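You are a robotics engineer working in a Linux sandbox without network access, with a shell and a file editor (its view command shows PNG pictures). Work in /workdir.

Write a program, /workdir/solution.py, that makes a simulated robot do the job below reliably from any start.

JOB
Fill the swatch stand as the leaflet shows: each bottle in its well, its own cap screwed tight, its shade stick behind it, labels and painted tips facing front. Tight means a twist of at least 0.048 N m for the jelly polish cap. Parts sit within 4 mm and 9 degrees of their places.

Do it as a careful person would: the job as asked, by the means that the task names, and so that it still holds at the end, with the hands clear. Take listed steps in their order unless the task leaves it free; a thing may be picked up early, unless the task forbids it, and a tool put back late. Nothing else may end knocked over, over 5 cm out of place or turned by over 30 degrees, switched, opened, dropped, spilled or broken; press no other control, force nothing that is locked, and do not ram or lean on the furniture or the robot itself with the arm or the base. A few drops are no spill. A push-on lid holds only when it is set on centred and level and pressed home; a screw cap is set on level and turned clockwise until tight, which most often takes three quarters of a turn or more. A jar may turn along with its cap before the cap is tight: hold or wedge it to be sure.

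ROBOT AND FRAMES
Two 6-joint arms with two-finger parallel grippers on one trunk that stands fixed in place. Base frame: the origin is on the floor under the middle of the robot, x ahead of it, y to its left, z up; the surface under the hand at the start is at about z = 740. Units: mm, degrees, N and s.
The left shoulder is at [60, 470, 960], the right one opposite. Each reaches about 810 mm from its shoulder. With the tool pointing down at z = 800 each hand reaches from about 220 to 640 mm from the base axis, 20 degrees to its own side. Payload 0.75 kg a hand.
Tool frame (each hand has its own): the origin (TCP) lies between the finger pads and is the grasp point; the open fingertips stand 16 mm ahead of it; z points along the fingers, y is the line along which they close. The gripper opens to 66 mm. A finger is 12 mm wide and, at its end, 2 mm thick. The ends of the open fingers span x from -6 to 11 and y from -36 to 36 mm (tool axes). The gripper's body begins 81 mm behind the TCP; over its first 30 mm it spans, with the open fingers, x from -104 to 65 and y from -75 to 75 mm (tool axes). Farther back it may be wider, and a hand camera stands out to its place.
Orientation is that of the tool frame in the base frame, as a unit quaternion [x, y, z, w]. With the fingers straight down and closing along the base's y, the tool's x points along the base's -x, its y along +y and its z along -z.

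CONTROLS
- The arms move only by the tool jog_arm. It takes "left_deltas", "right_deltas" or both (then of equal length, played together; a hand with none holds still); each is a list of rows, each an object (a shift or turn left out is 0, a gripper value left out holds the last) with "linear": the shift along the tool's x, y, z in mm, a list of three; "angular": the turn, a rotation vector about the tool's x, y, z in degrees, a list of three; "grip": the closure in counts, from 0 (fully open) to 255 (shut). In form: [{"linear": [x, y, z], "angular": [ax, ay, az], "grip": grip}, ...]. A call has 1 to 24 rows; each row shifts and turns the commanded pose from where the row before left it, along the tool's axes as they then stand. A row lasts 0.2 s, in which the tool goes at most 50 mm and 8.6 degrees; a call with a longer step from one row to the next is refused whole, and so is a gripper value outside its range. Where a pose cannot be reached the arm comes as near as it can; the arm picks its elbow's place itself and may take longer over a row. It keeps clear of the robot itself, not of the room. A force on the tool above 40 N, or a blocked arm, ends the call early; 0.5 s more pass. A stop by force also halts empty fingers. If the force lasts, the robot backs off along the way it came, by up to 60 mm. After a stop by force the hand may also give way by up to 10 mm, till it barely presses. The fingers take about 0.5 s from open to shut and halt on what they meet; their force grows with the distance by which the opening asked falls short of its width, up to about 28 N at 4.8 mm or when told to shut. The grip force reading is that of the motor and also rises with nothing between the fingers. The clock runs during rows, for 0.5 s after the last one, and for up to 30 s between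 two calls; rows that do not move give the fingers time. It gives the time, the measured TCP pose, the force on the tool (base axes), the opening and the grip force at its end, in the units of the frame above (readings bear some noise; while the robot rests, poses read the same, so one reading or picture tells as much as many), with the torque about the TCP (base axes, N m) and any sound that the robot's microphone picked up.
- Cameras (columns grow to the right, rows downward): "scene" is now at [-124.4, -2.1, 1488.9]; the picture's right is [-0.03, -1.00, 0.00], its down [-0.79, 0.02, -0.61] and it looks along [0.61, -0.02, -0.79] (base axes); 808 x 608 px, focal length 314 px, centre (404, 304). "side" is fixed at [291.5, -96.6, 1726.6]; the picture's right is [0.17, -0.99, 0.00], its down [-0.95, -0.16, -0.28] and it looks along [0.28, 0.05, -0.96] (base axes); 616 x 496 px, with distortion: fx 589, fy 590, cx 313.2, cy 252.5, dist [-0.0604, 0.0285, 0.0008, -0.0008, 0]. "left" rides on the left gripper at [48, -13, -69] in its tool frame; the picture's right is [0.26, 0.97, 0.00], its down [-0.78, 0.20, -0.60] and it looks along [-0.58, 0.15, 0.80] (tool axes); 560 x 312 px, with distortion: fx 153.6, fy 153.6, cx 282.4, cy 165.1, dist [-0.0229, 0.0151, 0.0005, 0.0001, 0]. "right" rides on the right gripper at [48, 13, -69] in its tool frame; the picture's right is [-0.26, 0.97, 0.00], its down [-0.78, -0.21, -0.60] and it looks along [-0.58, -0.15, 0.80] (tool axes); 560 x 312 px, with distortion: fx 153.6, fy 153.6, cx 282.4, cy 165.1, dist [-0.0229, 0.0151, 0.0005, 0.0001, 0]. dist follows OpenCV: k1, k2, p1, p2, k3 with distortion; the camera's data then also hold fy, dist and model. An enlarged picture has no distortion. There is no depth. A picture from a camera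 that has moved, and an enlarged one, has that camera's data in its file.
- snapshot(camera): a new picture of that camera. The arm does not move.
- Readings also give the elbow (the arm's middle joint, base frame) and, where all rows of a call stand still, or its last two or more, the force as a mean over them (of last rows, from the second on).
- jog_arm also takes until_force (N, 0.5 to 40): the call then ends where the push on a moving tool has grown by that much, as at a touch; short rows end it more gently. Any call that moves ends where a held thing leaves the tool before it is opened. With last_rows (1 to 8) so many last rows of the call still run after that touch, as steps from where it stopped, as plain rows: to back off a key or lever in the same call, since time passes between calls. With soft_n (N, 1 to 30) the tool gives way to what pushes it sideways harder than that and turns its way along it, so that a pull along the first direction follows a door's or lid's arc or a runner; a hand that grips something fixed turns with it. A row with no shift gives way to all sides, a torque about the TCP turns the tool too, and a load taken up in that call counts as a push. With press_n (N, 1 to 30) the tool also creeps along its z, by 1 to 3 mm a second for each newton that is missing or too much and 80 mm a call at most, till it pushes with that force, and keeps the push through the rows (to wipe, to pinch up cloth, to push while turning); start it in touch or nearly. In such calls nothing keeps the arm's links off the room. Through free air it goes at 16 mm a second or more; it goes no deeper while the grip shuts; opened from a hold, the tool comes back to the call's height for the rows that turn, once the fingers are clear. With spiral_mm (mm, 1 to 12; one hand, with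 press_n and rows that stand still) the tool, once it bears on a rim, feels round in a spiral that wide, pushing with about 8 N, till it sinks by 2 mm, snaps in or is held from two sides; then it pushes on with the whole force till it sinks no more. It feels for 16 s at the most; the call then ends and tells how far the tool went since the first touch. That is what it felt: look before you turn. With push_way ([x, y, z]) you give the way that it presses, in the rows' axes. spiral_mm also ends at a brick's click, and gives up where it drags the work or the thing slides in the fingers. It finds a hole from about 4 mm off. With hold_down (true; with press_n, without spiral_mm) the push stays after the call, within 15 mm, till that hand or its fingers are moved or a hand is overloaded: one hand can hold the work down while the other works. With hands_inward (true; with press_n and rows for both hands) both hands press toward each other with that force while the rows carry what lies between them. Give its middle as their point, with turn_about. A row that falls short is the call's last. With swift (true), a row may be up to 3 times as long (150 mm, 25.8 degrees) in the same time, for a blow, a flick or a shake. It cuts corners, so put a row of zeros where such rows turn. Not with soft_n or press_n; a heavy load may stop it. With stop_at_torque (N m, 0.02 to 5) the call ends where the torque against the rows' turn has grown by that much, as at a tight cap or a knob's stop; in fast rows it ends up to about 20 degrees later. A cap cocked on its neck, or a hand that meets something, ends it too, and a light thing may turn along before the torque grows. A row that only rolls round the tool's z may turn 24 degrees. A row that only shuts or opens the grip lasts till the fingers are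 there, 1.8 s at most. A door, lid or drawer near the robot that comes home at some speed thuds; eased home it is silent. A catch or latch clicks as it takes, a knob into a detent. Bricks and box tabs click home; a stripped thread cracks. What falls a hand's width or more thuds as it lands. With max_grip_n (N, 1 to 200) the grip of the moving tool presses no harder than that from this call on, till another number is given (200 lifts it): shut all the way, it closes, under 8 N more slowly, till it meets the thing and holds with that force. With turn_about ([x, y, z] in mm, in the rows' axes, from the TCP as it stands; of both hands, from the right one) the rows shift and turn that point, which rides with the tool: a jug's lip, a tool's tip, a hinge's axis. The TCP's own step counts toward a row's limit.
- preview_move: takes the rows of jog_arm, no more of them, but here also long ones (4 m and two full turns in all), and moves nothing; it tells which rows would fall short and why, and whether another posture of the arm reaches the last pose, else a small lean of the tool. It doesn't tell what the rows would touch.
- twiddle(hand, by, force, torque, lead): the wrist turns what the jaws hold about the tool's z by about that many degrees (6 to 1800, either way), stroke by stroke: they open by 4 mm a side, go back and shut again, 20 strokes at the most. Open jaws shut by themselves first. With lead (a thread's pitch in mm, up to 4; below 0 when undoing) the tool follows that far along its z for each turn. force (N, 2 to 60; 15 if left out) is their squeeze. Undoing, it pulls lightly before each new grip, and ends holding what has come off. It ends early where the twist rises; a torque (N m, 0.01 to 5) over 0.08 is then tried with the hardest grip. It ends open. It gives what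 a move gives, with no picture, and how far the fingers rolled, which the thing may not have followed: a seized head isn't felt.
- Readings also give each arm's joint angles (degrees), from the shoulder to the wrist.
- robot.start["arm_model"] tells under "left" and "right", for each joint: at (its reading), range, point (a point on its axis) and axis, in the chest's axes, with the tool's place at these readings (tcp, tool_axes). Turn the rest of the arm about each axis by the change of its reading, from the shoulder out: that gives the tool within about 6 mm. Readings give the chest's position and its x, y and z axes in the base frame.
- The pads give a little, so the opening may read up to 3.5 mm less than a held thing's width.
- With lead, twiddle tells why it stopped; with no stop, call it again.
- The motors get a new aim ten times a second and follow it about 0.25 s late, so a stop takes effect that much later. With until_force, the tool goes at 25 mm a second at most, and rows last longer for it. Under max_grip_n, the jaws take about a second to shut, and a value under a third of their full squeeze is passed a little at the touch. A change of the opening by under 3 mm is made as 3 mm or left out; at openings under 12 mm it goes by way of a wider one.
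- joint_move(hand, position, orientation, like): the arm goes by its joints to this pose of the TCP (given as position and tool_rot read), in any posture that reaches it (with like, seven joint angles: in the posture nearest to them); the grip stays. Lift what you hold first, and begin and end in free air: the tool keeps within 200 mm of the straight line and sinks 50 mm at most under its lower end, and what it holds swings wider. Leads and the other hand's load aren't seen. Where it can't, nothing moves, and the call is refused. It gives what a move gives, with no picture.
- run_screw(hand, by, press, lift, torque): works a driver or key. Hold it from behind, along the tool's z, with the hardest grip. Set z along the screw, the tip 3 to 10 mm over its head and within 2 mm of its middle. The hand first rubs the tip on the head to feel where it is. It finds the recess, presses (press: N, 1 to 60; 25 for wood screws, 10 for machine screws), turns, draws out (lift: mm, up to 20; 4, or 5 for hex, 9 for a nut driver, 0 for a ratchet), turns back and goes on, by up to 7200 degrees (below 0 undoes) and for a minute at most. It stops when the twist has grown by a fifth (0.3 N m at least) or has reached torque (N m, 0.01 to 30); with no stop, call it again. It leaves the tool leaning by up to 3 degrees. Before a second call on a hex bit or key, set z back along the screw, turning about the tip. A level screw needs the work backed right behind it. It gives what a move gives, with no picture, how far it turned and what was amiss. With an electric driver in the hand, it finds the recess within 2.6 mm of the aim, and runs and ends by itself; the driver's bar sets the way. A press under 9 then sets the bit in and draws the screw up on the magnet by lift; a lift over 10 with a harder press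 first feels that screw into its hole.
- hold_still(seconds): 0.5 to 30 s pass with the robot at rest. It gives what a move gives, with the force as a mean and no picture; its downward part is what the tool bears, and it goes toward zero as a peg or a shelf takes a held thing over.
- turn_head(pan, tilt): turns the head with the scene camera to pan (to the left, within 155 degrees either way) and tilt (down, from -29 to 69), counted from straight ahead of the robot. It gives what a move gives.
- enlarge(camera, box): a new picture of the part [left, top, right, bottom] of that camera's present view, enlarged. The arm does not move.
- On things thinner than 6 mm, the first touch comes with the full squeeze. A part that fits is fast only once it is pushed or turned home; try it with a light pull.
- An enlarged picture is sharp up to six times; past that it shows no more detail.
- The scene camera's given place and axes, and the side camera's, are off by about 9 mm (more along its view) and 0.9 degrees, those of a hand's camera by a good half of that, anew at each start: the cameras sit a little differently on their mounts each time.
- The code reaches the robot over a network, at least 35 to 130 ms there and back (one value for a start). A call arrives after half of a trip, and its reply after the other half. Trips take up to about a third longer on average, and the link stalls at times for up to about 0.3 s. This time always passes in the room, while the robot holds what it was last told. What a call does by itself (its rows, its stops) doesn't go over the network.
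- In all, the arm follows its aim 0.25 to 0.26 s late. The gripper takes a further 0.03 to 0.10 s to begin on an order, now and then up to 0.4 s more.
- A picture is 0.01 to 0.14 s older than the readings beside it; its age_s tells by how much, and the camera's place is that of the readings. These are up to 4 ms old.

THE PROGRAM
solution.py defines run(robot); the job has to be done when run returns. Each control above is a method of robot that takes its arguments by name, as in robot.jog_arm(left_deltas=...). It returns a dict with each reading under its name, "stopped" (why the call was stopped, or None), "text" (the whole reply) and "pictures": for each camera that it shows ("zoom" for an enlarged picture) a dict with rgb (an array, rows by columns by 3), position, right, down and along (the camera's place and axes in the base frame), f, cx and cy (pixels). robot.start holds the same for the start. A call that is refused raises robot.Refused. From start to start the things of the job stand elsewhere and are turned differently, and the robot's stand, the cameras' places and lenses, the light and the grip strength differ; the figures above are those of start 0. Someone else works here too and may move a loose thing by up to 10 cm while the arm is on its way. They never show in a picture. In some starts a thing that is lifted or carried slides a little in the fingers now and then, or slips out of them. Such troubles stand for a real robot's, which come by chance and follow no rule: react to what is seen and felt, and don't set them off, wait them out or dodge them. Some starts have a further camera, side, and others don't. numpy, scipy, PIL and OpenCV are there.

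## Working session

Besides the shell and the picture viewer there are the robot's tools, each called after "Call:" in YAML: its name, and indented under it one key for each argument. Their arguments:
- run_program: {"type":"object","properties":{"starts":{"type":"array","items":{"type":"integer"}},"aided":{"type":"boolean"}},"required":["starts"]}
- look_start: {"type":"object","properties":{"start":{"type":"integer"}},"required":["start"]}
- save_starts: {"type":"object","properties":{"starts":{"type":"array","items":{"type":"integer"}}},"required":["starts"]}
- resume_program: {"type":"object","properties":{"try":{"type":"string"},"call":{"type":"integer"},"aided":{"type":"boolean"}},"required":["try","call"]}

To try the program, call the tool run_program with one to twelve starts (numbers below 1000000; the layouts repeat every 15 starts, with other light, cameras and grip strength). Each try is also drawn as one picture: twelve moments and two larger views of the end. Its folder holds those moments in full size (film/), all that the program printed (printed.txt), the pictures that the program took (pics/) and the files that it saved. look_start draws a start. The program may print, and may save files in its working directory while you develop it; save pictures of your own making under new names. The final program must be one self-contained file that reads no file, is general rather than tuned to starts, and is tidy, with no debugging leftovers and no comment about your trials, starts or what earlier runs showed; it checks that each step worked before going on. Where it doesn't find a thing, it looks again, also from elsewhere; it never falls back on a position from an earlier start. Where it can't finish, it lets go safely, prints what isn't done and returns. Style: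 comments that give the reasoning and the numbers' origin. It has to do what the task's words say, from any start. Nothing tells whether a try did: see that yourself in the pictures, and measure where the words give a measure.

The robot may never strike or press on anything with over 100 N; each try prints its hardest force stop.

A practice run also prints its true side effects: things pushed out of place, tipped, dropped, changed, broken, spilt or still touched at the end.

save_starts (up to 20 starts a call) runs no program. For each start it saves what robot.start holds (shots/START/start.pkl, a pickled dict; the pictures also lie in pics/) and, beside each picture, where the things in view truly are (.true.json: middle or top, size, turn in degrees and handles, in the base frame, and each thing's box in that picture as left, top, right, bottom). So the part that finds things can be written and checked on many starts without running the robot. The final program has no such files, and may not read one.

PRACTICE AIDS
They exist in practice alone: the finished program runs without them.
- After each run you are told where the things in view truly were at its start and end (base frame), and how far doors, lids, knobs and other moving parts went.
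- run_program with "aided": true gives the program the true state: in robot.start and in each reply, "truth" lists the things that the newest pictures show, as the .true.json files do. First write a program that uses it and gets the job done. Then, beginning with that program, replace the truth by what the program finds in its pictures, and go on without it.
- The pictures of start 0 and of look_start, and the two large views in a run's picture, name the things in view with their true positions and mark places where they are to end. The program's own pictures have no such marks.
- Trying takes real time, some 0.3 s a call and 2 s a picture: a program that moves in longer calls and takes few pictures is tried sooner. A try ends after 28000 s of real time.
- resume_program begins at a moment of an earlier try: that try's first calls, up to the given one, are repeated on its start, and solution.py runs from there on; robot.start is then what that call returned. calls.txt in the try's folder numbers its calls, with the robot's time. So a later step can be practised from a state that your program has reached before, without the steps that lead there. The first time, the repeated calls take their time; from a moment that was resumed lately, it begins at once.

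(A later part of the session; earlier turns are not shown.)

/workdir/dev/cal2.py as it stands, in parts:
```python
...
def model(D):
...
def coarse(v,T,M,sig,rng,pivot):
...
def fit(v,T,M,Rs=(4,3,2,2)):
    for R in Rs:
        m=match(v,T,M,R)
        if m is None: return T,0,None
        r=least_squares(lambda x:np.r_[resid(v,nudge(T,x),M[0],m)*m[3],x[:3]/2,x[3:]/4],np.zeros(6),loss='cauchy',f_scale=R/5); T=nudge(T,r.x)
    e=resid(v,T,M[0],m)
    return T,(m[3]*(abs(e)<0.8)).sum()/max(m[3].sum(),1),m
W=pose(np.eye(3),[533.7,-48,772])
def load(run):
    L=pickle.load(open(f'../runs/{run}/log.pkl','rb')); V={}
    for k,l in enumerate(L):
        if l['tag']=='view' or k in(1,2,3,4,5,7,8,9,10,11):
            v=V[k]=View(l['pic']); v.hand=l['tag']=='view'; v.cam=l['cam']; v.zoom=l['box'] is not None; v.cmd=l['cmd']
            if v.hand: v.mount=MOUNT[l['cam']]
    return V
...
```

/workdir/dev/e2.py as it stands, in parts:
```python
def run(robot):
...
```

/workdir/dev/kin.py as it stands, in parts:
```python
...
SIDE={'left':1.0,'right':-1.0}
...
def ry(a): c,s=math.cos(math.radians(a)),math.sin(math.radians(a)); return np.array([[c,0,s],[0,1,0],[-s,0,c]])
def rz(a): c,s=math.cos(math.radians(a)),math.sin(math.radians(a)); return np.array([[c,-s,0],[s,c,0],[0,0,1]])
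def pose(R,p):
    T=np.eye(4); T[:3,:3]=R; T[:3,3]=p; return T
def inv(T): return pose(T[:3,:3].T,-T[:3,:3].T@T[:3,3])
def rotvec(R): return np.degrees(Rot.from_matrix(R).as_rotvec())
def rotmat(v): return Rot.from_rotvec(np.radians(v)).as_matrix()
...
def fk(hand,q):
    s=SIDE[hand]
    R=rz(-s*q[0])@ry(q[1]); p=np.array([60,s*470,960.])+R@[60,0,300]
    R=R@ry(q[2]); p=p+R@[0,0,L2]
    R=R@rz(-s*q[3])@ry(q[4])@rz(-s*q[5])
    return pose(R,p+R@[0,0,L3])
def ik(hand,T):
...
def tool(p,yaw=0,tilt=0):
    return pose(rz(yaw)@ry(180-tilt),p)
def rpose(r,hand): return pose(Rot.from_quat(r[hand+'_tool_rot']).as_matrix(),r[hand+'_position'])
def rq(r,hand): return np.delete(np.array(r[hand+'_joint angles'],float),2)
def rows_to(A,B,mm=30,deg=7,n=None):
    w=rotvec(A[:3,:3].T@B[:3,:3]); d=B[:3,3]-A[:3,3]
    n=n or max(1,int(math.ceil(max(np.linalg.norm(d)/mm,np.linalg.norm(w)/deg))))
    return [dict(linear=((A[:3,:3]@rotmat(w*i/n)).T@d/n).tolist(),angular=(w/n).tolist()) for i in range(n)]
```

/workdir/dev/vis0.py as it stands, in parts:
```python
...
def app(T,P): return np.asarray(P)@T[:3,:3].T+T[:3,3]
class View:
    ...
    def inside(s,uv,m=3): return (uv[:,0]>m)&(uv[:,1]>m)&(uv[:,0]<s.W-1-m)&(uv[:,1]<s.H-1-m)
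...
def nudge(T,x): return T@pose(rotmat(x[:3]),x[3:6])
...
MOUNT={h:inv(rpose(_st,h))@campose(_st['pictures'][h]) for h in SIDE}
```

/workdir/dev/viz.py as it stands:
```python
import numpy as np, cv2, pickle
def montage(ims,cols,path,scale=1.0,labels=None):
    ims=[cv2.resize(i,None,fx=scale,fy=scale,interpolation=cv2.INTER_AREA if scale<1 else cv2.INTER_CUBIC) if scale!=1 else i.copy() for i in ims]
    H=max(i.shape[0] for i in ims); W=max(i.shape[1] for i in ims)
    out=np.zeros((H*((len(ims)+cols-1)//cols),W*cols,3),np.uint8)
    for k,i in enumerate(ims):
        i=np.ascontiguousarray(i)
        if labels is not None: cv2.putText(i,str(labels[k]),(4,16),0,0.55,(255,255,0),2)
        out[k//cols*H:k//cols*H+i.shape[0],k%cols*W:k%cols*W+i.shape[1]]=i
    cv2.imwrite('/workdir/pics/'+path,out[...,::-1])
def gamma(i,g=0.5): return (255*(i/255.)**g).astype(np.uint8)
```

```bash
cd /workdir/dev; cat > cal4.py <<'EOF'
from cal2 import *
D,res,TT=pickle.load(open('cal3.pkl','rb'))
W2=pose(np.eye(3),[532.7,-48,771.7])
def grav(h,q):
    # torque per unit: upper arm, forearm, hand masses
    def pot(q):
        s=SIDE[h]; R=rz(-s*q[0])@ry(q[1]); e=R@[60,0,300]; R2=R@ry(q[2]); w=e+R2@[0,0,300]; R3=R2@rz(-s*q[3])@ry(q[4])@rz(-s*q[5])
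        return 9.81e-3*(0.8*0.7*e[2]+0.75*(e+R2@[0,0,170])[2]+0.85*(w+R3@[-8,0,75])[2])
    return np.array([-(pot(q+np.eye(6)[j]*.01)-pot(q))/math.radians(.01) for j in range(6)])
for run in('005_start2','005_start17'):
  for h in SIDE:
    Rr=[r for r in res if r['run']==run and r['cam']==h and r['k'] not in(55,49)]
    Q=np.array([ik(h,W@r['T0']@inv(MOUNT[h])) for r in Rr]); Qc=np.array([ik(h,r['cmd'][h]) for r in Rr]); G=np.array([grav(h,q) for q in Q])
    def dq(x): return np.array([ik(h,W2@r['T']@inv(nudge(MOUNT[h],x))) for r in Rr])-Q
    def f(x):
        d=dq(x[:6])-x[6:12]; d[:,1]-=x[12]*(G[:,1]-G[:,1].mean()); d[:,2]-=x[13]*(G[:,2]-G[:,2].mean())
        return np.r_[(d/[.15,.15,.2,1,1,1]).ravel(),x[:3]/.4,x[3:6]/3]
    r=least_squares(f,np.zeros(14),loss='soft_l1'); print(run,h,'mount',r.x[:6],'slope',r.x[12:])
    for a,d,q,g,qc in zip(Rr,dq(r.x[:6]),Q,G,Qc): print(a['k'],'dq',d,'q',q.round(),'g',g[1:],'read-cmd',(q-qc).round(1)) if run.endswith('2') or h=='left' else 0
EOF
python3 cal4.py | sed 's/  */ /g'
```

```text
005_start2 left mount [-3.44 0.59 0.24 5.69 3.03 0.51] slope [-0.07 0.08]
35 dq [-0.79 0.18 0.08 5.46 -0.15 -1.45] q [34. 34. 78. 0. 68. 34.] g [8.15 3.56 0.03 0.06 0. ] read-cmd [ 0.1 -0.6 -0.4 0.3 0.2 -0.2]
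37 dq [-0.93 0.03 -0.1 7.29 -0.66 -4.25] q [ 39. 30. 94. -19. 41. 51.] g [7.58 3.34 0.14 0.18 0. ] read-cmd [ 0. -0.7 -0.2 0.4 0.3 -0.2]
39 dq [-1.19 -0.31 0.98 4.36 -4.19 -2.14] q [ 47. 24. 112. -67. 31. 104.] g [ 6.67 2.88 0.23 -0.1 0. ] read-cmd [ 0. -0.8 -0.4 0.8 0.3 -0.7]
41 dq [-0.19 0.04 -0.1 4.92 1.34 -2.15] q [42. 33. 92. -2. 25. 3.] g [7.97 3.46 0.01 0.37 0. ] read-cmd [ 0.2 -0.7 -0.2 0.3 0.6 -0.1]
43 dq [-0.62 -0.01 -0.04 5.87 -2.01 -2.82] q [ 53. 47. 74. -49. 43. 85.] g [9. 3.51 0.31 0.04 0. ] read-cmd [ 0.1 -0.6 -0.1 -0. 0.3 0.1]
45 dq [-0.97 -0.26 0.43 6.03 -3.08 -3.08] q [ 57. 53. 63. -52. 48. 88.] g [9.49 3.63 0.37 0.02 0. ] read-cmd [ 0.1 -0.5 -0.3 0.2 0.4 -0.1]
47 dq [ 0. -0.16 1.29 2.08 -1.62 -0.78] q [ 50. 48. 75. -47. 10. 53.] g [ 9.22 3.67 0.08 0.32 -0. ] read-cmd [ 0.3 -0.7 -0.1 0.4 0.4 -0.4]
51 dq [-0.7 -0.18 0.12 5.44 -2.57 -2.51] q [ 55. 53. 61. -64. 48. 93.] g [ 9.6 3.75 0.41 -0.02 0. ] read-cmd [ 0.3 -0.6 -0.2 0.4 0.3 -0.5]
53 dq [-0.66 0.03 -0.05 5.72 -1.21 -2.17] q [ 51. 44. 63. -28. 57. 62.] g [ 9.13 3.81 0.27 0.16 -0. ] read-cmd [ 0.3 1.2 -0.6 0.1 0.6 -0.1]
57 dq [-0.53 -0.46 0.78 5.07 0.29 -1.92] q [31. 36. 75. -4. 49. 13.] g [8.53 3.8 0.04 0.28 0. ] read-cmd [ 0.3 -0.7 -0.2 0.3 0.2 -0.3]
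59 dq [-0.57 -0.23 0.82 5.31 -1.64 -0.56] q [54. 55. 40. -0. 84. 54.] g [9.72 3.78 0.06 0.05 0. ] read-cmd [-0.1 -0.8 0.1 -0.3 -0.1 -0.1]
61 dq [-0.15 0.18 0.06 5.37 0.62 -2.63] q [ 56. 34. 84. -11. 32. 19.] g [ 8.3 3.65 0.07 0.35 -0. ] read-cmd [ 0.4 -0.5 -0.4 -0.6 0.5 0.6]
63 dq [-0.59 0.04 -0.1 5.93 -1.93 -2.85] q [ 53. 47. 74. -48. 43. 85.] g [9. 3.51 0.31 0.05 0. ] read-cmd [ 0.1 -0.7 -0.1 0.3 0.1 -0.5]
005_start2 right mount [ 0.08 0.16 0.16 -3.09 5.13 -1.42] slope [-0.02 -0.19]
65 dq [ 0.8 0.55 -1.03 -2.33 2.14 2.44] q [25. 25. 91. 1. 64. 25.] g [7.29 3.44 0.02 0.07 0. ] read-cmd [-0.1 -0.5 -0.3 0.8 0.3 -0.3]
67 dq [ 0.53 0.46 -0.79 -1.88 1.82 1.7 ] q [ 28. 20. 107. -15. 36. 40.] g [6.62 3.26 0.1 0.22 0. ] read-cmd [-0. -0.6 -0.1 0.9 0.2 -0.3]
69 dq [ 0.64 0.57 -0.5 -3.36 1.92 3.28] q [ 37. 14. 128. -83. 23. 114.] g [ 5.45 2.65 0.17 -0.17 0. ] read-cmd [ 0. -0.8 0. -0. -0.1 0.7]
71 dq [ 0.71 0.6 -1.16 -2.38 2.05 2.34] q [36. 47. 63. 0. 69. 36.] g [9.11 3.58 0.04 0.06 0. ] read-cmd [ 0.2 -0.2 -0.8 0.1 0.5 0.2]
73 dq [ 0.66 0.51 -0.79 -2.42 1.73 2.27] q [ 44. 43. 73. -18. 50. 54.] g [8.85 3.57 0.17 0.17 0. ] read-cmd [-0.2 -0.4 -0.5 0.7 0.3 -0.4]
75 dq [ 0.61 0.46 -0.62 -2.43 1.69 2.25] q [ 51. 45. 74. -40. 44. 76.] g [8.94 3.52 0.28 0.1 0. ] read-cmd [-0.1 -0.4 -0.3 0.7 0.4 -0.5]
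77 dq [ 0.16 0.45 -1.86 1.06 2.11 -1.21] q [ 56. 51. 67. -54. 47. 90.] g [9.33 3.57 0.36 0. 0. ] read-cmd [-0. -0.4 -0.3 0.2 0.3 0.1]
79 dq [ 0.67 0.55 -0.82 -2.46 2.21 2.29] q [ 50. 47. 75. -28. 15. 35.] g [9.19 3.69 0.07 0.41 0. ] read-cmd [ 0.3 -0.4 -0.2 -0.5 0.2 0.8]
81 dq [ 0.64 0.55 -0.55 -2.3 2.12 1.95] q [ 51. 50. 73. -71. 6. 75.] g [9.39 3.68 0.05 0.15 0. ] read-cmd [ 0.1 -0.4 -0.5 8.9 0.3 -8.6]
83 dq [ 0.59 0.46 -0.74 -2.2 1.76 1.99] q [ 52. 46. 71. -60. 44. 90.] g [9.14 3.66 0.36 0. 0. ] read-cmd [ 0.2 -0.5 -0.4 0.8 0.2 -0.5]
85 dq [ 0.78 0.59 -0.92 -2.46 2.11 2.46] q [ 26. 26. 102. -49. 22. 68.] g [7.34 3.37 0.15 0.18 0. ] read-cmd [ 0.2 -0.5 -0.1 1. -0. -0.4]
87 dq [ 0.65 0.35 -0.8 -2.2 1.95 2.12] q [54. 55. 39. -0. 85. 54.] g [9.74 3.78 0.05 0.04 0. ] read-cmd [-0. -0.2 -0.7 -0.1 0.5 0.1]
89 dq [ 0.65 0.5 -0.57 -2.64 1.88 2.43] q [ 56. 35. 84. -11. 32. 19.] g [8.31 3.66 0.06 0.36 0. ] read-cmd [ 0.2 -0.4 -0.6 -0.1 0.4 0.2]
91 dq [ 0.65 0.53 -0.79 -2.36 1.86 2.17] q [ 51. 46. 74. -40. 44. 77.] g [8.96 3.53 0.28 0.1 0. ] read-cmd [ 0.2 -0.3 -0.7 0.6 0.7 -0.3]
005_start17 left mount [-0.87 0.19 0.07 8.88 0.71 -9.71] slope [ 0.06 -0.97]
35 dq [-0.27 0.08 -0.69 3.16 0.74 0.93] q [34. 34. 77. 1. 68. 34.] g [8.18 3.55 0.03 0.06 0. ] read-cmd [ 0.2 -0.2 -0.7 0.8 0.4 -0.2]
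37 dq [-0.42 -0.78 1.06 3.59 -1.13 -0.05] q [ 39. 30. 94. -18. 41. 51.] g [7.6 3.34 0.14 0.18 0. ] read-cmd [ 0.1 -0.6 -0.4 0.9 0.2 -0.6]
39 dq [-0.53 -0.8 1.76 1.21 -2.2 2. ] q [ 47. 25. 112. -67. 30. 103.] g [ 6.71 2.89 0.23 -0.1 0. ] read-cmd [ 0.1 -0.5 -0.9 1.4 0.1 -1.2]
41 dq [ 0.01 0.63 -3.03 1.72 5.3 2.29] q [42. 33. 91. -1. 25. 3.] g [8.02 3.48 0.01 0.38 0. ] read-cmd [ 0.4 -0.3 -1. 0.8 0.7 -0.5]
43 dq [-0.09 -0.51 1.03 2.48 -1.06 1.1 ] q [ 53. 47. 74. -48. 43. 85.] g [9.02 3.51 0.31 0.05 0. ] read-cmd [ 0.1 -0.3 -0.5 0.4 0.3 -0.2]
45 dq [-0.22 -0.65 1.64 1.92 -1.81 1.5 ] q [ 57. 53. 63. -52. 48. 88.] g [9.5 3.64 0.37 0.02 0. ] read-cmd [ 0.1 -0.3 -0.6 0.5 0.2 -0.6]
47 dq [ 0.09 -0.89 1.47 1.86 -0.23 1.29] q [ 50. 48. 74. -43. 11. 49.] g [9.27 3.69 0.07 0.34 0. ] read-cmd [ 0.3 -0.3 -1. 4.2 0.8 -4.1]
51 dq [-0.79 2.76 -6.25 8.91 3.07 -6.86] q [ 55. 53. 60. -63. 49. 92.] g [ 9.62 3.76 0.41 -0.02 0. ] read-cmd [ 0.2 -0.3 -0.8 1.1 0.4 -0.9]
53 dq [-0.16 -0.46 0.55 3.15 -0.59 0.57] q [ 51. 44. 63. -27. 57. 62.] g [ 9.15 3.8 0.27 0.16 -0. ] read-cmd [ 0.2 1.5 -0.8 0.6 0.5 -0.4]
57 dq [-0.22 -0.79 0.75 2.65 0.07 0.89] q [31. 36. 74. -4. 49. 13.] g [8.56 3.79 0.04 0.27 0. ] read-cmd [ 0.3 -0.3 -0.4 0.7 0.2 -0.2]
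59 dq [-0.21 -0.96 1.71 3.16 -1.58 0.98] q [54. 56. 38. 0. 85. 54.] g [9.77 3.79 0.05 0.05 0. ] read-cmd [-0.2 0.3 -1.9 0.1 1. -0.2]
61 dq [ 0.27 -0.77 1.42 1.5 -0.66 1.87] q [ 56. 35. 84. -10. 32. 18.] g [8.33 3.66 0.06 0.36 0. ] read-cmd [ 0.1 -0.2 -0.8 0.6 0.6 -0.4]
63 dq [-0.1 -0.58 1.16 2.49 -1.19 1.1 ] q [ 53. 47. 73. -48. 44. 84.] g [9.03 3.51 0.31 0.05 0. ] read-cmd [ 0.3 -0.3 -0.8 0.8 0.6 -0.7]
005_start17 right mount [ 0.46 -0.17 -0.17 4. -0.48 -0.07] slope [ 0.07 -0.99]
```

```bash
cd /workdir/dev; cat > cal5.py <<'EOF'
from cal2 import *
D,res,TT=pickle.load(open('cal3.pkl','rb'))
M=model(D); rng=np.random.default_rng(0)
W2=pose(np.eye(3),[532.7,-48,771.7])
def diff(A,B):
    E=inv(A)@B; return np.r_[rotvec(E[:3,:3]),E[:3,3]]
OUT={}
for run in('005_start2','005_start17'):
  V=load(run)
  for h in SIDE:
    Rr=[r for r in res if r['run']==run and r['cam']==h]
    Q=np.array([ik(h,W@r['T0']@inv(MOUNT[h])) for r in Rr])
    def pred(x): return [inv(W2)@fk(h,q+x[6:12])@nudge(MOUNT[h],x) for q in Q]
    x=np.zeros(12)
    for it in range(3):
        def f(x): return np.r_[np.concatenate([diff(p,r['T'])/[.2,.2,.2,.7,.7,.7] for p,r in zip(pred(x),Rr)]),x[:3]/.3,x[3:6]/3,x[6:]/2]
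        x=least_squares(f,x,loss='cauchy').x
        if it<2:
          for p,r in zip(pred(x),Rr):
            v=V[r['k']]; 
            valid=cv2.erode((v.rgb.sum(2)>0).astype(np.uint8),np.ones((13,13)))
            v.inside=(lambda valid,v:lambda uv,m=3:View.inside(v,uv,m)&(valid[np.clip(uv[:,1],0,v.H-1).astype(int),np.clip(uv[:,0],0,v.W-1).astype(int)]>0))(valid,v)
            C=[fit(v,r['T'],M),fit(v,p,M)]+[fit(v,coarse(v,p,M,[.7,.7,.7,2,2,2],rng,app(inv(v.mount),[0,0,-150.])),M) for _ in range(2)]
            r['T'],r['q'],_=max(C,key=lambda c:c[1]*(c[2][3].sum() if c[2] else 0))
    print(run,h,'mount',x[:6],'dq',x[6:])
    for p,r,q in zip(pred(x),Rr,Q): print(r['k'],'%.2f'%r['q'],diff(p,r['T']),q.round())
    OUT[run,h]=x
pickle.dump((res,OUT),open('cal5.pkl','wb'))
EOF
python3 cal5.py | sed 's/  */ /g'
```

```text
005_start2 left mount [-1.26 -0.29 -0.17 2.05 -0.31 -0.94] dq [-0.53 -0.67 1.02 2.73 -1.07 -0.04]
35 0.91 [ 0.35 -0.13 -0.1 0.47 2.79 1.22] [34. 34. 78. 0. 68. 34.]
37 0.84 [ 0.35 -0.23 -0.05 0.05 2.52 0.87] [ 39. 30. 94. -19. 41. 51.]
39 0.75 [-0.1 -0.78 -0.59 2.75 -0.4 1.68] [ 47. 24. 112. -67. 31. 104.]
41 0.79 [-0.06 0.19 0.36 -0.3 0.34 -0.15] [42. 33. 92. -2. 25. 3.]
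43 0.78 [-0.11 0.14 0.04 -0.57 -0.15 -0.27] [ 53. 47. 74. -49. 43. 85.]
45 0.70 [ 0.6 -0.54 -0.19 1.98 0.51 0.98] [ 57. 53. 63. -52. 48. 88.]
47 0.74 [ 0.1 0.1 0.72 -0.2 -0.15 -0.64] [ 50. 48. 75. -47. 10. 53.]
49 0.82 [ 2.64 0.73 0.35 -1.99 7.11 1.96] [ 56. 47. 62. -25. 58. 67.]
51 0.87 [-0.12 0.08 0.03 0.13 0.02 -0.32] [ 55. 53. 61. -64. 48. 93.]
53 0.92 [-0.04 -0.08 -0.01 -0.09 0.23 -0.4 ] [ 51. 44. 63. -28. 57. 62.]
55 0.99 [ 0.19 -0.23 -0.19 0.53 2.45 0.74] [ 36. 35. 88. -47. 31. 72.]
57 0.89 [-0.4 -0.09 0.03 1.39 0.11 -1.88] [31. 36. 75. -4. 49. 13.]
59 0.87 [ 0.03 -0.2 -0.22 0.55 -0.86 0.31] [54. 55. 40. -0. 84. 54.]
61 0.73 [ 0.02 0.12 0.55 -1.04 -0.99 -0.3 ] [ 56. 34. 84. -11. 32. 19.]
63 0.76 [-0.12 0.19 0.06 -0.76 -0.41 -0.46] [ 53. 47. 74. -48. 43. 85.]
005_start2 right mount [ 0.16 0.17 0.21 -2.21 3.71 -3.25] dq [ 0.42 0.53 -0.9 -2.42 1.85 1.99]
65 0.93 [-0.02 -0.22 -0.03 1.93 -0.1 -0.05] [25. 25. 91. 1. 64. 25.]
67 0.89 [ 0.04 0.2 0.15 -0.38 0.19 0.18] [ 28. 20. 107. -15. 36. 40.]
69 0.69 [-0.35 0.04 0.18 -1.59 -1.04 0.01] [ 37. 14. 128. -83. 23. 114.]
71 0.85 [-0.12 -0.04 0.03 1.34 0.31 0.03] [36. 47. 63. 0. 69. 36.]
73 0.87 [-0.13 0.12 0.09 0.07 -0.04 0.18] [ 44. 43. 73. -18. 50. 54.]
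75 0.85 [-0.05 0.07 0.03 -0.76 -0.04 0.01] [ 51. 45. 74. -40. 44. 76.]
77 0.70 [-0.4 -0.12 -0.13 0.25 -1.15 0.59] [ 56. 51. 67. -54. 47. 90.]
79 0.80 [ 0.19 -0.1 -0.05 0.41 -0.03 0.25] [ 50. 47. 75. -28. 15. 35.]
81 0.73 [ 0.15 0.07 -0.28 -0.67 -1.48 -0.52] [ 51. 50. 73. -71. 6. 75.]
83 0.87 [ 0.16 0.06 0.02 0. 1.06 -0.42] [ 52. 46. 71. -60. 44. 90.]
85 0.98 [-0.02 -0.06 0.11 0.84 0.19 0.28] [ 26. 26. 102. -49. 22. 68.]
87 0.91 [ 0.09 0.11 -0.08 -0.56 0.26 -1.03] [54. 55. 39. -0. 85. 54.]
89 0.81 [ 0.22 -0.09 -0.03 0.28 -0.11 -0.05] [ 56. 35. 84. -11. 32. 19.]
91 0.83 [-0.02 0.01 -0.03 -0.19 0.14 -0.23] [ 51. 46. 74. -40. 44. 77.]
005_start17 left mount [ -0.48 0. -0.03 6.03 0.03 -13.01] dq [-0.5 -0.59 1.17 2.43 -0.99 0.85]
35 0.97 [ 0.45 0.04 0.04 -1.67 2.53 0.22] [34. 34. 77. 1. 68. 34.]
37 0.84 [ 0.05 -0.38 -0.27 0.72 1.32 0.92] [ 39. 30. 94. -18. 41. 51.]
39 0.74 [-0.22 -0.64 -0.45 2.86 -0.43 1.76] [ 47. 25. 112. -67. 30. 103.]
41 0.80 [-0.31 0.27 0.43 -0.69 0.14 -0.16] [42. 33. 91. -1. 25. 3.]
43 0.81 [-0.04 -0.01 -0.04 0.04 -0.26 0.25] [ 53. 47. 74. -48. 43. 85.]
45 0.70 [-0. -0.01 -0.04 0.37 -0.54 0.05] [ 57. 53. 63. -52. 48. 88.]
47 0.74 [-0.33 -0.06 0.69 -0.33 -0.22 -0.35] [ 50. 48. 74. -43. 11. 49.]
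49 0.86 [ 2.34 1.06 0.59 -4.11 6.4 0.24] [ 56. 48. 62. -24. 57. 66.]
51 0.86 [-0.09 0.15 0.09 0.33 0.33 -0.43] [ 55. 53. 60. -63. 49. 92.]
53 0.91 [ 0.17 -0.07 -0. -0.39 0.62 -0.71] [ 51. 44. 63. -27. 57. 62.]
55 0.88 [-0.03 -0.05 -0.09 0.06 2.14 0.59] [ 37. 35. 88. -46. 31. 72.]
57 0.77 [ 0.04 0.12 0.15 -0.06 2.28 -0.39] [31. 36. 74. -4. 49. 13.]
59 0.93 [ 0.12 -0.39 -0.17 1.55 -1.93 0.02] [54. 56. 38. 0. 85. 54.]
61 0.70 [-0.09 0.19 0.52 -2.2 -0.64 -0.65] [ 56. 35. 84. -10. 32. 18.]
63 0.76 [ 0.08 -0.07 -0.05 0.19 -0.04 0.08] [ 53. 47. 73. -48. 44. 84.]
005_start17 right mount [ 0.17 -0.22 -0.11 4.52 -1.91 -0.49] dq [ 0.39 0.64 -1.08 -2.33 1.96 1.43]
65 0.91 [-0.21 -0.36 -0.1 2.1 -0.55 0.01] [25. 25. 92. 1. 63. 24.]
67 0.88 [ 0.08 0.17 0.17 -0.8 0.04 -0.14] [ 28. 20. 107. -15. 36. 40.]
69 0.68 [-0.06 -0.01 0.15 -1.89 -0.84 -0.47] [ 37. 14. 128. -84. 23. 114.]
71 0.89 [-0.03 0.05 -0.04 0.81 0.99 -0.59] [36. 47. 64. 0. 69. 36.]
73 0.84 [-0.12 0.01 0.07 0.03 0.23 0.33] [ 44. 43. 74. -18. 50. 54.]
75 0.83 [-0.09 0.05 0.02 -0.24 -0.18 -0.15] [ 51. 45. 75. -40. 43. 77.]
77 0.72 [-0.21 0. -0.1 0.12 -1.05 0.44] [ 56. 51. 67. -54. 47. 90.]
79 0.71 [ 0.12 -0.11 -0.02 0.02 -0.05 1.09] [ 50. 46. 75. -28. 15. 35.]
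81 0.72 [ 0.45 -0.04 -0.12 -1. -1.08 0.23] [ 51. 50. 74. -79. 6. 82.]
83 0.88 [ 0.16 -0. 0.04 0.19 0.74 -0.68] [ 52. 46. 72. -60. 44. 91.]
85 0.99 [ 0.06 0.08 0.26 0.41 -0.08 -0.04] [ 26. 26. 102. -49. 22. 68.]
87 0.82 [ 0.29 -0.04 -0.1 -0.04 1.6 -2.25] [54. 55. 40. 0. 84. 54.]
89 0.71 [ 0.26 -0.21 -0.05 0.46 0.97 0.61] [ 56. 34. 85. -10. 32. 18.]
91 0.79 [-0.1 0.02 -0.01 -0.37 0.02 0.05] [ 51. 45. 75. -40. 44. 77.]
```

```bash
cd /workdir/dev; cat > ctl0.py <<'EOF'
class Arm:
    def __init__(s,robot,hand):
        s.robot=robot; s.hand=hand
        s.c=np.array([0,.3,-.3,.2,.25,0]); s.h=np.array([.2,.7,.55,.5,.3,.5]); s.grip=0
    def read(s,r):
        s.r=r; s.T=rpose(r,s.hand); s.q=ik(s.hand,s.T); s.width=r[s.hand+'_gripper_width']
        if r['stopped']: print('STOP',r['stopped'])
    def reset(s,T):
        r=s.robot.joint_move(hand=s.hand,position=T[:3,3].tolist(),orientation=Rot.from_matrix(T[:3,:3]).as_quat().tolist())
        s.cmd=T; s.read(r)
    def send(s,Ts,rest=1,grip=None,**kw):
        rows=[]
        for T in Ts: rows+=rows_to(s.cmd,T,45,8); s.cmd=T
        rows+=[{} for _ in range(rest)]
        if grip is not None: rows[0]['grip']=grip
        for i in range(0,len(rows),24): r=s.robot.jog_arm(**{s.hand+'_deltas':rows[i:i+24]},**kw)
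        s.read(r); return r
    def line(s,T,mm=25,deg=6):
        A=s.T; w=rotvec(A[:3,:3].T@T[:3,:3]); d=T[:3,3]-A[:3,3]
        n=int(math.ceil(1.5*max(np.linalg.norm(d)/mm,np.linalg.norm(w)/deg)))+2
        q=s.q; lag=s.q-ik(s.hand,s.cmd); Ts=[]
        for i in range(1,n+1):
            u=i/n; u=u*u*(3-2*u); qn=ik(s.hand,pose(A[:3,:3]@rotmat(w*u),A[:3,3]+u*d))
            k=np.clip(abs(qn-q)/.05,0,1); lag=lag+k*(s.c-np.sign(qn-q)*s.h-lag); q=qn
            Ts.append(fk(s.hand,q-lag))
        s.send(Ts,2)
    def err(s,T): return np.r_[s.T[:3,3]-T[:3,3],rotvec(s.T[:3,:3]@T[:3,:3].T)]
    def settle(s,T,n=5,tol=0.3,verbose=False):
        qt=ik(s.hand,T)
        for it in range(n):
            e=s.err(T)
            if verbose: print('   ',it,e,'dq',qt-s.q,'lag',s.q-ik(s.hand,s.cmd))
            if np.linalg.norm(e[:3])<tol and np.linalg.norm(e[3:])<0.4: break
            qc=ik(s.hand,s.cmd); d=qt-s.q; sg=np.sign(d); lag=s.q-qc
            slack=np.maximum(0,(lag-(s.c-sg*s.h*.8))*sg)
            step=np.where(abs(d)>[.015,.015,.025,.1,.08,.15],d+sg*slack,0)
            s.send([fk(s.hand,qc+step*.7),fk(s.hand,qc+step)],1)
        return it
EOF
cat > e3.py <<'EOF'
def run(robot):
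    np.set_printoptions(precision=2,suppress=True,linewidth=200)
    log=[]
    A={h:Arm(robot,h) for h in SIDE}
    def shot(cam,box=None,tag=''):
        p=robot.enlarge(camera=cam,box=box or [0,0,560,312])['pictures']['zoom']
        log.append(dict(cam=cam,box=box,tag=tag,pic=p,T={h:A[h].T for h in SIDE},w={h:A[h].width for h in SIDE}))
    for h in SIDE: A[h].reset(tool([330,SIDE[h]*350,1000]))
    a=A['left']
    for P in (tool([520,67,900],0,42),tool([400,200,900],0,20)):
        a.line(P); q0=ik('left',P); print('at',a.err(P))
        for sg in (1,-1):
            for d in np.r_[np.linspace(0.5,2.5,5)]*sg if sg>0 else np.linspace(2,-2,9):
                qc=q0+d*np.array([1,-1,1,1,1,1]); a.send([fk('left',qc)],2); print('%.1f'%d,a.q-qc,rq(a.r,'left')-qc)
    rng=np.random.default_rng(0)
    P=tool([520,67,880],0,42); a.line(P); a.settle(P,verbose=True)
    for k in range(6):
        P=P.copy(); P[:3,3]+=rng.normal(size=3)*1.2; print('target'); a.settle(P,6,verbose=True)
    for k in range(4):
        P=P.copy(); P[2,3]-=5; a.line(P); print('down',a.err(P))
    for k in range(3): a.read(robot.hold_still(seconds=2)); print('hold',a.err(P))
    if robot.start['pictures']['scene']['f']!=351.1: return
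    a.line(tool([330,200,1000]))
    b=A['right']
    a.line(tool([380,20,960],-90,54))
    for yaw,g in ((0,0),(0,255),(90,0),(90,170),(-90,170),(45,170)):
        b.line(tool([380,-70,935],yaw,0)); b.send([],4,grip=g); shot('left',None,'body'); shot('left',[170,70,390,193],'body')
    pickle.dump(log,open('log.pkl','wb'))
EOF
cat kin.py ctl0.py e3.py > ../solution.py
```

```text
(no output)
```

Call:
run_program:
  starts: [2,33]
  aided: true

```text
start 2: the program ran to its end; ended at 175 s after 113 calls; force stops 0; side effects: none; picture: runs/006_start2/film.png
truly, at the start (base frame, mm): jelly polish bottle middle [523.0, 187.0, 768.0], turned -90.0 degrees; shade stick middle [616.0, -243.0, 800.0], turned -90.0 degrees; jelly polish bottle middle [473.0, 142.0, 768.0], turned -90.0 degrees; shade stick middle [616.0, 190.0, 800.0], turned -90.0 degrees; jelly polish bottle middle [523.0, 232.0, 768.0], turned -90.0 degrees; shade stick middle [616.0, -329.0, 800.0], turned -90.0 degrees; jelly polish bottle middle [473.0, 232.0, 768.0], turned -90.0 degrees; shade stick middle [616.0, 233.0, 800.0], turned -90.0 degrees; jelly polish bottle middle [523.0, 142.0, 768.0], turned -90.0 degrees; shade stick middle [616.0, 147.0, 800.0], turned -90.0 degrees; jelly polish bottle middle [473.0, 187.0, 768.0], turned -90.0 degrees; shade stick middle [616.0, -286.0, 800.0], turned -90.0 degrees; jelly polish cap middle [473.0, -328.0, 782.0], turned -90.0 degrees; jelly polish cap middle [523.0, -283.0, 782.0], turned -90.0 degrees; jelly polish cap middle [473.0, -238.0, 782.0], turned -90.0 degrees; jelly polish cap middle [523.0, -328.0, 782.0], turned -90.0 degrees
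truly, at the end (base frame, mm): jelly polish bottle middle [523.0, 187.0, 768.0], turned -90.0 degrees; shade stick middle [616.0, -243.0, 800.0], turned -90.0 degrees; jelly polish bottle middle [473.0, 142.0, 768.0], turned -90.0 degrees; shade stick middle [616.0, 190.0, 800.0], turned -90.0 degrees; jelly polish bottle middle [523.0, 232.0, 768.0], turned -90.0 degrees; shade stick middle [616.0, -329.0, 800.0], turned -90.0 degrees; jelly polish bottle middle [473.0, 232.0, 768.0], turned -90.0 degrees; shade stick middle [616.0, 233.0, 800.0], turned -90.0 degrees; jelly polish bottle middle [523.0, 142.0, 768.0], turned -90.0 degrees; shade stick middle [616.0, 147.0, 800.0], turned -90.0 degrees; jelly polish bottle middle [473.0, 187.0, 768.0], turned -90.0 degrees; shade stick middle [616.0, -286.0, 800.0], turned -90.0 degrees; jelly polish cap middle [473.0, -328.0, 782.0], turned -90.0 degrees; jelly polish cap middle [523.0, -283.0, 782.0], turned -90.0 degrees; jelly polish cap middle [473.0, -238.0, 782.0], turned -90.0 degrees; jelly polish cap middle [523.0, -328.0, 782.0], turned -90.0 degrees
]
    1 [ -2.52   3.51 -12.91   1.02   0.67  -0.1 ] dq [ 0.01 -0.72 -1.01  0.46  0.4  -0.45] lag [-0.17  1.58  0.27  0.14 -0.39  0.05]
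    2 [ -3.92   3.51 -11.51   1.34   1.04   0.02] dq [-0.11 -0.64 -0.69 -0.16 -0.35  0.21] lag [-0.05  2.23  0.96 -0.04 -0.04  0.19]
    3 [ 1.08 -0.69 -3.01  0.02 -0.31  0.25] dq [-0.07 -0.56  0.28  0.66  0.04 -0.82] lag [ 0.23  2.79  0.68 -0.06  0.45  0.42]
    4 [-2.12  2.11 -4.71  0.23  0.53 -0.28] dq [ 0.09  0.13 -0.96 -0.17  0.54  0.11] lag [ 0.14  2.66  0.22 -0.03 -0.05  0.31]
    5 [-2.32  3.11 -9.91  1.29  0.63 -0.49] dq [ 0.   -0.51 -0.8   0.22  0.16  0.39] lag [-0.16  0.25  1.03  0.38 -0.22  0.02]
target
    0 [ 1.37  0.28 -4.61  0.13  0.42  0.3 ] dq [ 0.16 -0.73  0.62 -0.43 -0.2   0.22] lag [-0.06  1.41  1.06 -0.13 -0.18  0.06]
    1 [ -1.83   1.68 -10.11   0.66   0.53  -0.12] dq [-0.02 -0.68 -0.57  0.26  0.35 -0.32] lag [-0.14  2.1  -0.17  0.34  0.14 -0.08]
    2 [ -2.93   2.58 -10.81   1.17   1.14  -0.17] dq [-0.   -0.73 -0.33 -0.59 -0.25  0.75] lag [ 0.16  2.83  0.47  0.39  0.26 -0.35]
    3 [ 0.57 -0.12 -0.31  0.19 -0.2  -0.17] dq [-0.01 -0.1   0.04  0.32  0.06 -0.01] lag [ 0.17  2.93  0.43  0.28  0.43 -0.39]
    4 [-1.83  1.28 -2.71 -0.34  0.42  0.24] dq [ 0.05  0.18 -0.71 -0.25  0.4  -0.47] lag [ 0.11  2.75 -0.03  0.05  0.09  0.07]
    5 [-2.23  3.18 -9.51  1.44  0.63 -0.55] dq [-0.   -0.52 -0.7   0.18  0.03  0.61] lag [-0.16  0.26  0.84  0.42 -0.02 -0.21]
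target
    0 [-1.15  0.63 -6.83  0.17  0.63  0.19] dq [ 0.02 -0.56 -0.06 -0.36  0.07 -0.08] lag [-0.06  1.45  0.93  0.1  -0.02 -0.16]
    1 [ 0.25  0.23 -4.53  0.36 -0.09  0.02] dq [-0.05 -0.52 -0.    0.56  0.08 -0.47] lag [-0.11  1.97  0.93  0.04 -0.03  0.23]
    2 [-0.55 -0.37 -4.83  0.26  0.27 -0.02] dq [-0.05 -0.53  0.12 -0.03  0.02 -0.04] lag [ 0.21  2.5   0.81 -0.17  0.03  0.44]
    3 [-2.85  3.53 -8.13  0.98  0.78  0.01] dq [-0.   -0.31 -0.75 -0.13 -0.15  0.18] lag [ 0.22  2.81  0.01 -0.07  0.19  0.22]
    4 [-1.05  3.13 -3.53  0.51  0.06 -0.05] dq [ 0.05  0.11 -0.92  0.55  0.25 -0.38] lag [ 0.16  2.7   1.06  0.05  0.24 -0.02]
    5 [-0.65 -1.07 -5.53  0.38  0.42 -0.35] dq [-0.05 -0.64  0.25 -0.28  0.1   0.46] lag [-0.11  0.38  0.81  0.08 -0.09 -0.06]
down [-0.75 -0.37 -3.03 -0.59  0.31  0.26]
down [-0.15  1.73 -8.73  0.9   0.31  0.22]
down [-2.05  2.83 -9.23  0.76  0.42 -0.07]
down [-2.15  1.03 -4.13 -0.04  0.53  0.11]
hold [-1.95  0.43 -3.33 -0.15  0.53  0.07]
hold [-1.45  0.03 -2.53 -0.25  0.42  0.02]
hold [-1.15 -0.27 -2.03 -0.4   0.31  0.09]

start 33: the program ran to its end; ended at 114 s after 82 calls; force stops 0; side effects: none; picture: runs/006_start33/film.png
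truly, at the start (base frame, mm): jelly polish bottle middle [573.0, 187.0, 768.0], turned -90.0 degrees; shade stick middle [666.0, -243.0, 800.0], turned -90.0 degrees; jelly polish bottle middle [523.0, 142.0, 768.0], turned -90.0 degrees; shade stick middle [666.0, 190.0, 800.0], turned -90.0 degrees; jelly polish bottle middle [573.0, 232.0, 768.0], turned -90.0 degrees; shade stick middle [666.0, -329.0, 800.0], turned -90.0 degrees; jelly polish bottle middle [523.0, 232.0, 768.0], turned -90.0 degrees; shade stick middle [666.0, 233.0, 800.0], turned -90.0 degrees; jelly polish bottle middle [573.0, 142.0, 768.0], turned -90.0 degrees; shade stick middle [666.0, 147.0, 800.0], turned -90.0 degrees; jelly polish bottle middle [523.0, 187.0, 768.0], turned -90.0 degrees; shade stick middle [666.0, -286.0, 800.0], turned -90.0 degrees; jelly polish cap middle [523.0, -328.0, 782.0], turned -90.0 degrees; jelly polish cap middle [573.0, -283.0, 782.0], turned -90.0 degrees; jelly polish cap middle [523.0, -238.0, 782.0], turned -90.0 degrees; jelly polish cap middle [573.0, -328.0, 782.0], turned -90.0 degrees
truly, at the end (base frame, mm): jelly polish bottle middle [573.0, 187.0, 768.0], turned -90.0 degrees; shade stick middle [666.0, -243.0, 800.0], turned -90.0 degrees; jelly polish bottle middle [523.0, 142.0, 768.0], turned -90.0 degrees; shade stick middle [666.0, 190.0, 800.0], turned -90.0 degrees; jelly polish bottle middle [573.0, 232.0, 768.0], turned -90.0 degrees; shade stick middle [666.0, -329.0, 800.0], turned -90.0 degrees; jelly polish bottle middle [523.0, 232.0, 768.0], turned -90.0 degrees; shade stick middle [666.0, 233.0, 800.0], turned -90.0 degrees; jelly polish bottle middle [573.0, 142.0, 768.0], turned -90.0 degrees; shade stick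 middle [666.0, 147.0, 800.0], turned -90.0 degrees; jelly polish bottle middle [523.0, 187.0, 768.0], turned -90.0 degrees; shade stick middle [666.0, -286.0, 800.0], turned -90.0 degrees; jelly polish cap middle [523.0, -328.0, 782.0], turned -90.0 degrees; jelly polish cap middle [573.0, -283.0, 782.0], turned -90.0 degrees; jelly polish cap middle [523.0, -238.0, 782.0], turned -90.0 degrees; jelly polish cap middle [573.0, -328.0, 782.0], turned -90.0 degrees
31  0.25  0.06 -0.02] dq [-0.07  0.21 -0.64  0.27  0.07 -0.27] lag [-0.09  2.74  0.78  0.33 -0.1  -0.13]
    2 [-0.92  0.81 -7.21  0.36  0.53  0.02] dq [ 0.03 -0.59 -0.13 -0.14  0.14 -0.03] lag [ 0.13  0.33  0.91 -0.06 -0.16  0.43]
    3 [ 0.08  0.51 -5.51  0.7   0.27 -0.22] dq [ 0.01 -0.63  0.18  0.05 -0.09  0.37] lag [-0.17  1.49  0.73  0.55 -0.06  0.03]
    4 [ -2.22   2.51 -11.01   0.91   0.27  -0.14] dq [-0.1  -0.64 -0.96  0.9   0.43 -0.8 ] lag [-0.06  2.13  0.22 -0.3   0.06  0.4 ]
    5 [ -2.92   3.11 -11.81   1.02   0.89  -0.1 ] dq [-0.   -0.66 -0.79 -0.01  0.14  0.01] lag [ 0.16  2.8   1.01 -0.29 -0.13  0.4 ]
target
    0 [ 3.07 -0.02  1.49 -0.11  0.16 -0.04] dq [ 0.32 -0.22  0.8  -0.7  -0.13  0.98] lag [ 0.09  2.84  0.85  0.04 -0.16  0.11]
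    1 [-0.53  2.38 -4.11  0.32  0.31  0.12] dq [ 0.11 -0.13 -0.45  0.05  0.11 -0.13] lag [-0.27  2.97 -0.29  0.55  0.38 -0.27]
    2 [-1.03  1.78 -2.01  0.21  0.16  0.08] dq [ 0.02  0.09 -0.51  0.12  0.06 -0.21] lag [-0.29  2.88  0.65  0.48 -0.05 -0.19]
    3 [-1.33  0.58 -8.11  0.44  0.53 -0.2 ] dq [-0.01 -0.62 -0.27 -0.05  0.31  0.01] lag [-0.28  0.36  0.92 -0.15 -0.3   0.39]
    4 [-1.43 -0.62 -5.31  0.36  0.67  0.02] dq [-0.08 -0.61  0.36 -0.63 -0.3   0.47] lag [-0.21  1.47  0.56  0.43 -0.   -0.07]
    5 [-1.43  2.48 -9.71  0.72  0.63  0.03] dq [ 0.05 -0.67 -0.47  0.06  0.15 -0.13] lag [ 0.11  2.13 -0.27  0.54  0.34 -0.27]
target
    0 [ 0.05  2.93 -6.73  0.79  0.42  0.18] dq [ 0.13 -0.57 -0.13  0.09 -0.2   0.06] lag [-0.17  2.73  0.31  0.45  0.25 -0.3 ]
    1 [ 0.35 -0.17 -1.13 -0.04 -0.09  0.11] dq [-0.01 -0.18  0.05  0.22  0.06 -0.33] lag [-0.16  2.9   0.25  0.32  0.43  0.09]
    2 [-2.95  1.53 -4.73  0.06  0.53 -0.47] dq [ 0.03  0.26 -1.23 -0.15  0.85  0.01] lag [-0.2   2.64  0.49 -0.05 -0.36  0.39]
    3 [-0.85  1.83 -8.33  1.36  0.42 -0.34] dq [-0.04 -0.81 -0.02  0.23 -0.31  0.54] lag [-0.16  0.55  0.51  0.37 -0.06 -0.14]
    4 [-0.95  0.33 -9.43  0.17  0.78  0.19] dq [ 0.05 -0.88  0.07 -0.44  0.19 -0.11] lag [ 0.11  1.74  0.42  0.24  0.3  -0.29]
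    5 [ -2.55   3.63 -13.23   0.94   0.78   0.11] dq [ 0.02 -0.8  -0.88  0.3   0.27 -0.53] lag [-0.18  2.54  0.14  0.3  -0.26  0.13]
down [ -0.75   1.23 -10.83   0.58   0.16   0.1 ]
down [-0.45  0.23 -6.63  0.23  0.53 -0.28]
down [-2.55  2.53 -6.73  0.4   0.53 -0.09]
down [ -1.95   2.03 -10.73   0.83   0.53   0.07]
hold [ -1.85   1.73 -10.73   0.83   0.53   0.07]
hold [ -2.05   1.23 -11.03   0.87   0.53  -0.03]
hold [ -2.05   1.03 -11.23   0.87   0.53  -0.03]
```

```bash
cd /workdir; head -52 runs/006_start2/printed.txt | sed 's/  */ /g'
```

```text
at [ -1.1 3. -11.5 0.96 0.53 0.37]
0.5 [-0.21 1.38 -0.03 0.09 -0.02 -0.08] [-0.2 1.53 -0.13 0.11 0.02 -0.17]
1.0 [-0.13 1.84 -0.01 -0.28 -0.17 0.31] [-0.1 1.93 -0.23 -0.09 -0.08 0.13]
1.5 [-0.21 2.35 0.04 -0.04 -0.3 -0.29] [-0.2 2.43 -0.03 -0.09 -0.38 -0.27]
2.0 [-0.28 2.78 -0.35 0.37 -0.06 -0.51] [-0.3 2.93 -0.43 0.41 -0.08 -0.47]
2.5 [-0.12 2.85 -0.36 0.19 0.29 -0.21] [-0.1 2.93 -0.43 0.21 0.32 -0.27]
2.0 [0.25 2.32 0.17 0.3 0.53 0.11] [ 0.2 2.43 0.07 0.41 0.52 -0.07]
1.5 [0.23 1.77 0.67 0.52 0.44 0.07] [ 0.2 1.93 0.47 0.71 0.52 -0.17]
1.0 [ 0.13 1.24 0.74 0.56 0.44 -0.34] [ 0.1 1.43 0.57 0.51 0.52 -0.37]
0.5 [0.18 0.82 0.77 0.36 0.48 0.04] [ 0.1 0.93 0.67 0.41 0.42 -0.07]
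0.0 [ 0.11 0.5 0.51 0.48 0.18 -0.42] [ 0.1 0.63 0.37 0.41 0.22 -0.37]
-0.5 [ 0.11 0.46 0.7 0.27 0.35 -0.09] [ 0.1 0.53 0.57 0.31 0.32 -0.07]
-1.0 [ 0.22 0.59 0.64 -0.02 0.46 0.28] [ 0.2 0.63 0.47 0.21 0.42 -0.07]
-1.5 [0.14 0.4 0.92 0.06 0.1 0.55] [0.1 0.53 0.77 0.31 0.12 0.23]
-2.0 [0.22 0.49 0.78 0.14 0.3 0.5 ] [0.2 0.63 0.57 0.31 0.42 0.23]
at [ -4.1 4.2 -12.5 1.17 1.11 -0.03]
0.5 [-0.26 1.5 0.48 0.03 -0.33 -0.14] [-0.22 1.55 0.35 0.12 -0.38 -0.14]
1.0 [-0.14 1.98 -0.02 0.01 -0.04 -0.08] [-0.22 2.05 -0.05 0.12 -0.08 -0.24]
1.5 [-0.07 2.03 0.04 -0.31 -0.39 0.34] [-0.12 2.15 -0.15 -0.28 -0.38 0.26]
2.0 [-0.07 2.05 -0.13 0.08 0. -0.12] [-0.02 2.15 -0.15 0.02 0.02 -0.14]
2.5 [-0.29 2.11 -0.2 0.21 -0.16 -0.3 ] [-0.22 2.25 -0.35 0.12 -0.08 -0.24]
2.0 [-0.03 1.63 0.27 0.66 0.19 -0.33] [-0.02 1.75 0.15 0.72 0.22 -0.44]
1.5 [ 0.01 1.11 0.67 0.66 0.33 -0.31] [-0.02 1.25 0.55 0.72 0.32 -0.44]
1.0 [ 0.23 0.65 0.43 -0.17 0.46 0.23] [ 0.18 0.75 0.35 -0.08 0.52 0.06]
0.5 [ 0.21 0.1 0.9 -0.05 0.21 0.31] [0.18 0.25 0.75 0.12 0.32 0.06]
0.0 [ 0.18 0.15 0.85 0.06 -0.15 0.29] [0.18 0.25 0.65 0.12 0.02 0.16]
-0.5 [ 0.06 0.24 0.68 0.49 0.31 -0.26] [ 0.08 0.35 0.55 0.62 0.42 -0.34]
-1.0 [ 0.16 0.24 0.59 0.34 0.57 -0.2 ] [ 0.18 0.35 0.45 0.42 0.62 -0.24]
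-1.5 [0.08 0.23 0.75 0.18 0.07 0.08] [ 0.08 0.35 0.55 0.32 0.22 -0.14]
-2.0 [ 0.27 0.25 0.78 -0.21 0.38 0.29] [ 0.28 0.35 0.65 -0.08 0.42 0.06]
 0 [ -2.1 3. -12.2 0.87 0.78 -0.03] dq [ 0.05 -0.77 -0.72 0.13 0.3 -0.21] lag [-0.25 0.37 0.97 0.57 -0.35 -0.29]
 1 [ -2.4 1.2 -10. 0.98 0.78 0.01] dq [-0.13 -0.87 -0.07 -0.17 -0.31 0.18] lag [-0.12 1.73 1.03 -0.03 -0.04 0.22]
 2 [ 1. -0.2 -6.4 0.15 0.16 -0.07] dq [ 0.09 -0.76 0.18 0.17 0.37 -0.2 ] lag [ 0.07 2.49 0.86 0.43 0.12 -0.2 ]
 3 [-2.7 2.2 -7.4 0.55 0.78 -0.16] dq [ 0.02 -0.23 -0.74 -0.31 0.22 0.21] lag [-0.18 2.71 0. 0.11 -0.21 0.19]
 4 [-1.1 3.1 -3.2 0.62 0.06 -0.01] dq [ 0.02 0.09 -0.8 0.53 0.07 -0.3 ] lag [-0.21 2.63 0.94 0.07 -0.28 -0.1 ]
target
 0 [-1.85 0.36 -7.67 0.66 0.53 -0.12] dq [-0.12 -0.66 -0.1 -0.05 -0.06 0.07] lag [-0.09 0.38 0.93 -0.06 -0.05 0.19]
 1 [-0.55 0.86 -7.67 0.51 0.53 -0.05] dq [ 0.05 -0.71 -0.01 -0.13 0.08 0.13] lag [ 0.11 1.57 0.94 0.02 -0.19 0.14]
 2 [ 0.65 0.66 -5.77 0.99 0.06 -0.35] dq [-0.01 -0.75 0.23 0.42 -0.15 0.37] lag [-0.15 2.31 0.7 0.18 0.03 -0.11]
 3 [-3.55 1.16 -9.27 0.26 0.78 -0.02] dq [-0.09 -0.37 -0.86 -0.16 0.47 -0.41] lag [-0.07 2.68 0.12 -0.04 0.02 0.01]
 4 [-1.95 2.36 -4.57 0.93 0.16 -0.5 ] dq [-0.05 0. -0.88 0.48 0.2 0.17] lag [ 0.21 2.68 1.02 0.12 -0.19 0.23]
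 5 [ 0.05 -0.14 0.23 -0.27 0.16 0.39] dq [ 0.02 -0.06 0.24 -0.32 -0.21 -0.15] lag [ 0.2 2.74 0.78 0.12 0.02 -0.25]
target
 0 [-1.98 1.9 -3. 0.4 0.16 -0.09] dq [-0.06 0.13 -0.8 0.3 0.16 -0.26] lag [-0.07 2.69 -0.18 0.39 0.46 -0.26]
 1 [ -3.38 2.3 -11.5 1.02 1.04 -0.1 ] dq [-0.07 -0.72 -0.55 -0.32 -0.06 0.26] lag [0.23 0.46 0.69 0.12 0.07 0.14]
 2 [ 0.62 1.9 -7.1 0.79 0.16 0.18] dq [ 0.05 -0.79 0.09 0.45 -0.2 -0.24] lag [ 0.18 1.65 0.59 0.15 0.21 -0.16]
 3 [ -3.48 0.9 -11.1 0.89 1.04 -0.4 ] dq [-0.1 -0.73 -0.44 -0.46 0.14 0.52] lag [-0.06 2.38 -0.3 0.26 0.35 -0.12]
 4 [-1.28 2.4 -7.1 0.62 0.53 -0.01] dq [ 0.06 -0.39 -0.5 0.01 0.1 0. ] lag [ 0.1 2.76 0.64 0.59 -0.09 -0.4 ]
 5 [-0.38 0. -0.5 0.21 0.16 0.08] dq [-0.05 -0.13 0.22 -0.2 -0.34 0.23] lag [-0.11 2.9 0.41 0.8 0.25 -0.63]
target
 0 [-2.34 0.06 -0.76 0.07 -0.2 0.15] dq [-0.28 0.18 -0.6 0.64 0.01 -0.92] lag [ 0.22 2.8 -0.14 0.14 0.27 0.2 ]
 1 [ -2.54 2.56 -10.86 1.02 0.89 -0.1 ] dq [-0.01 -0.71 -0.5 -0.16 -0.03 0.23] lag [ 0.23 0.45 0.64 -0.04 0.32 0.17]
```

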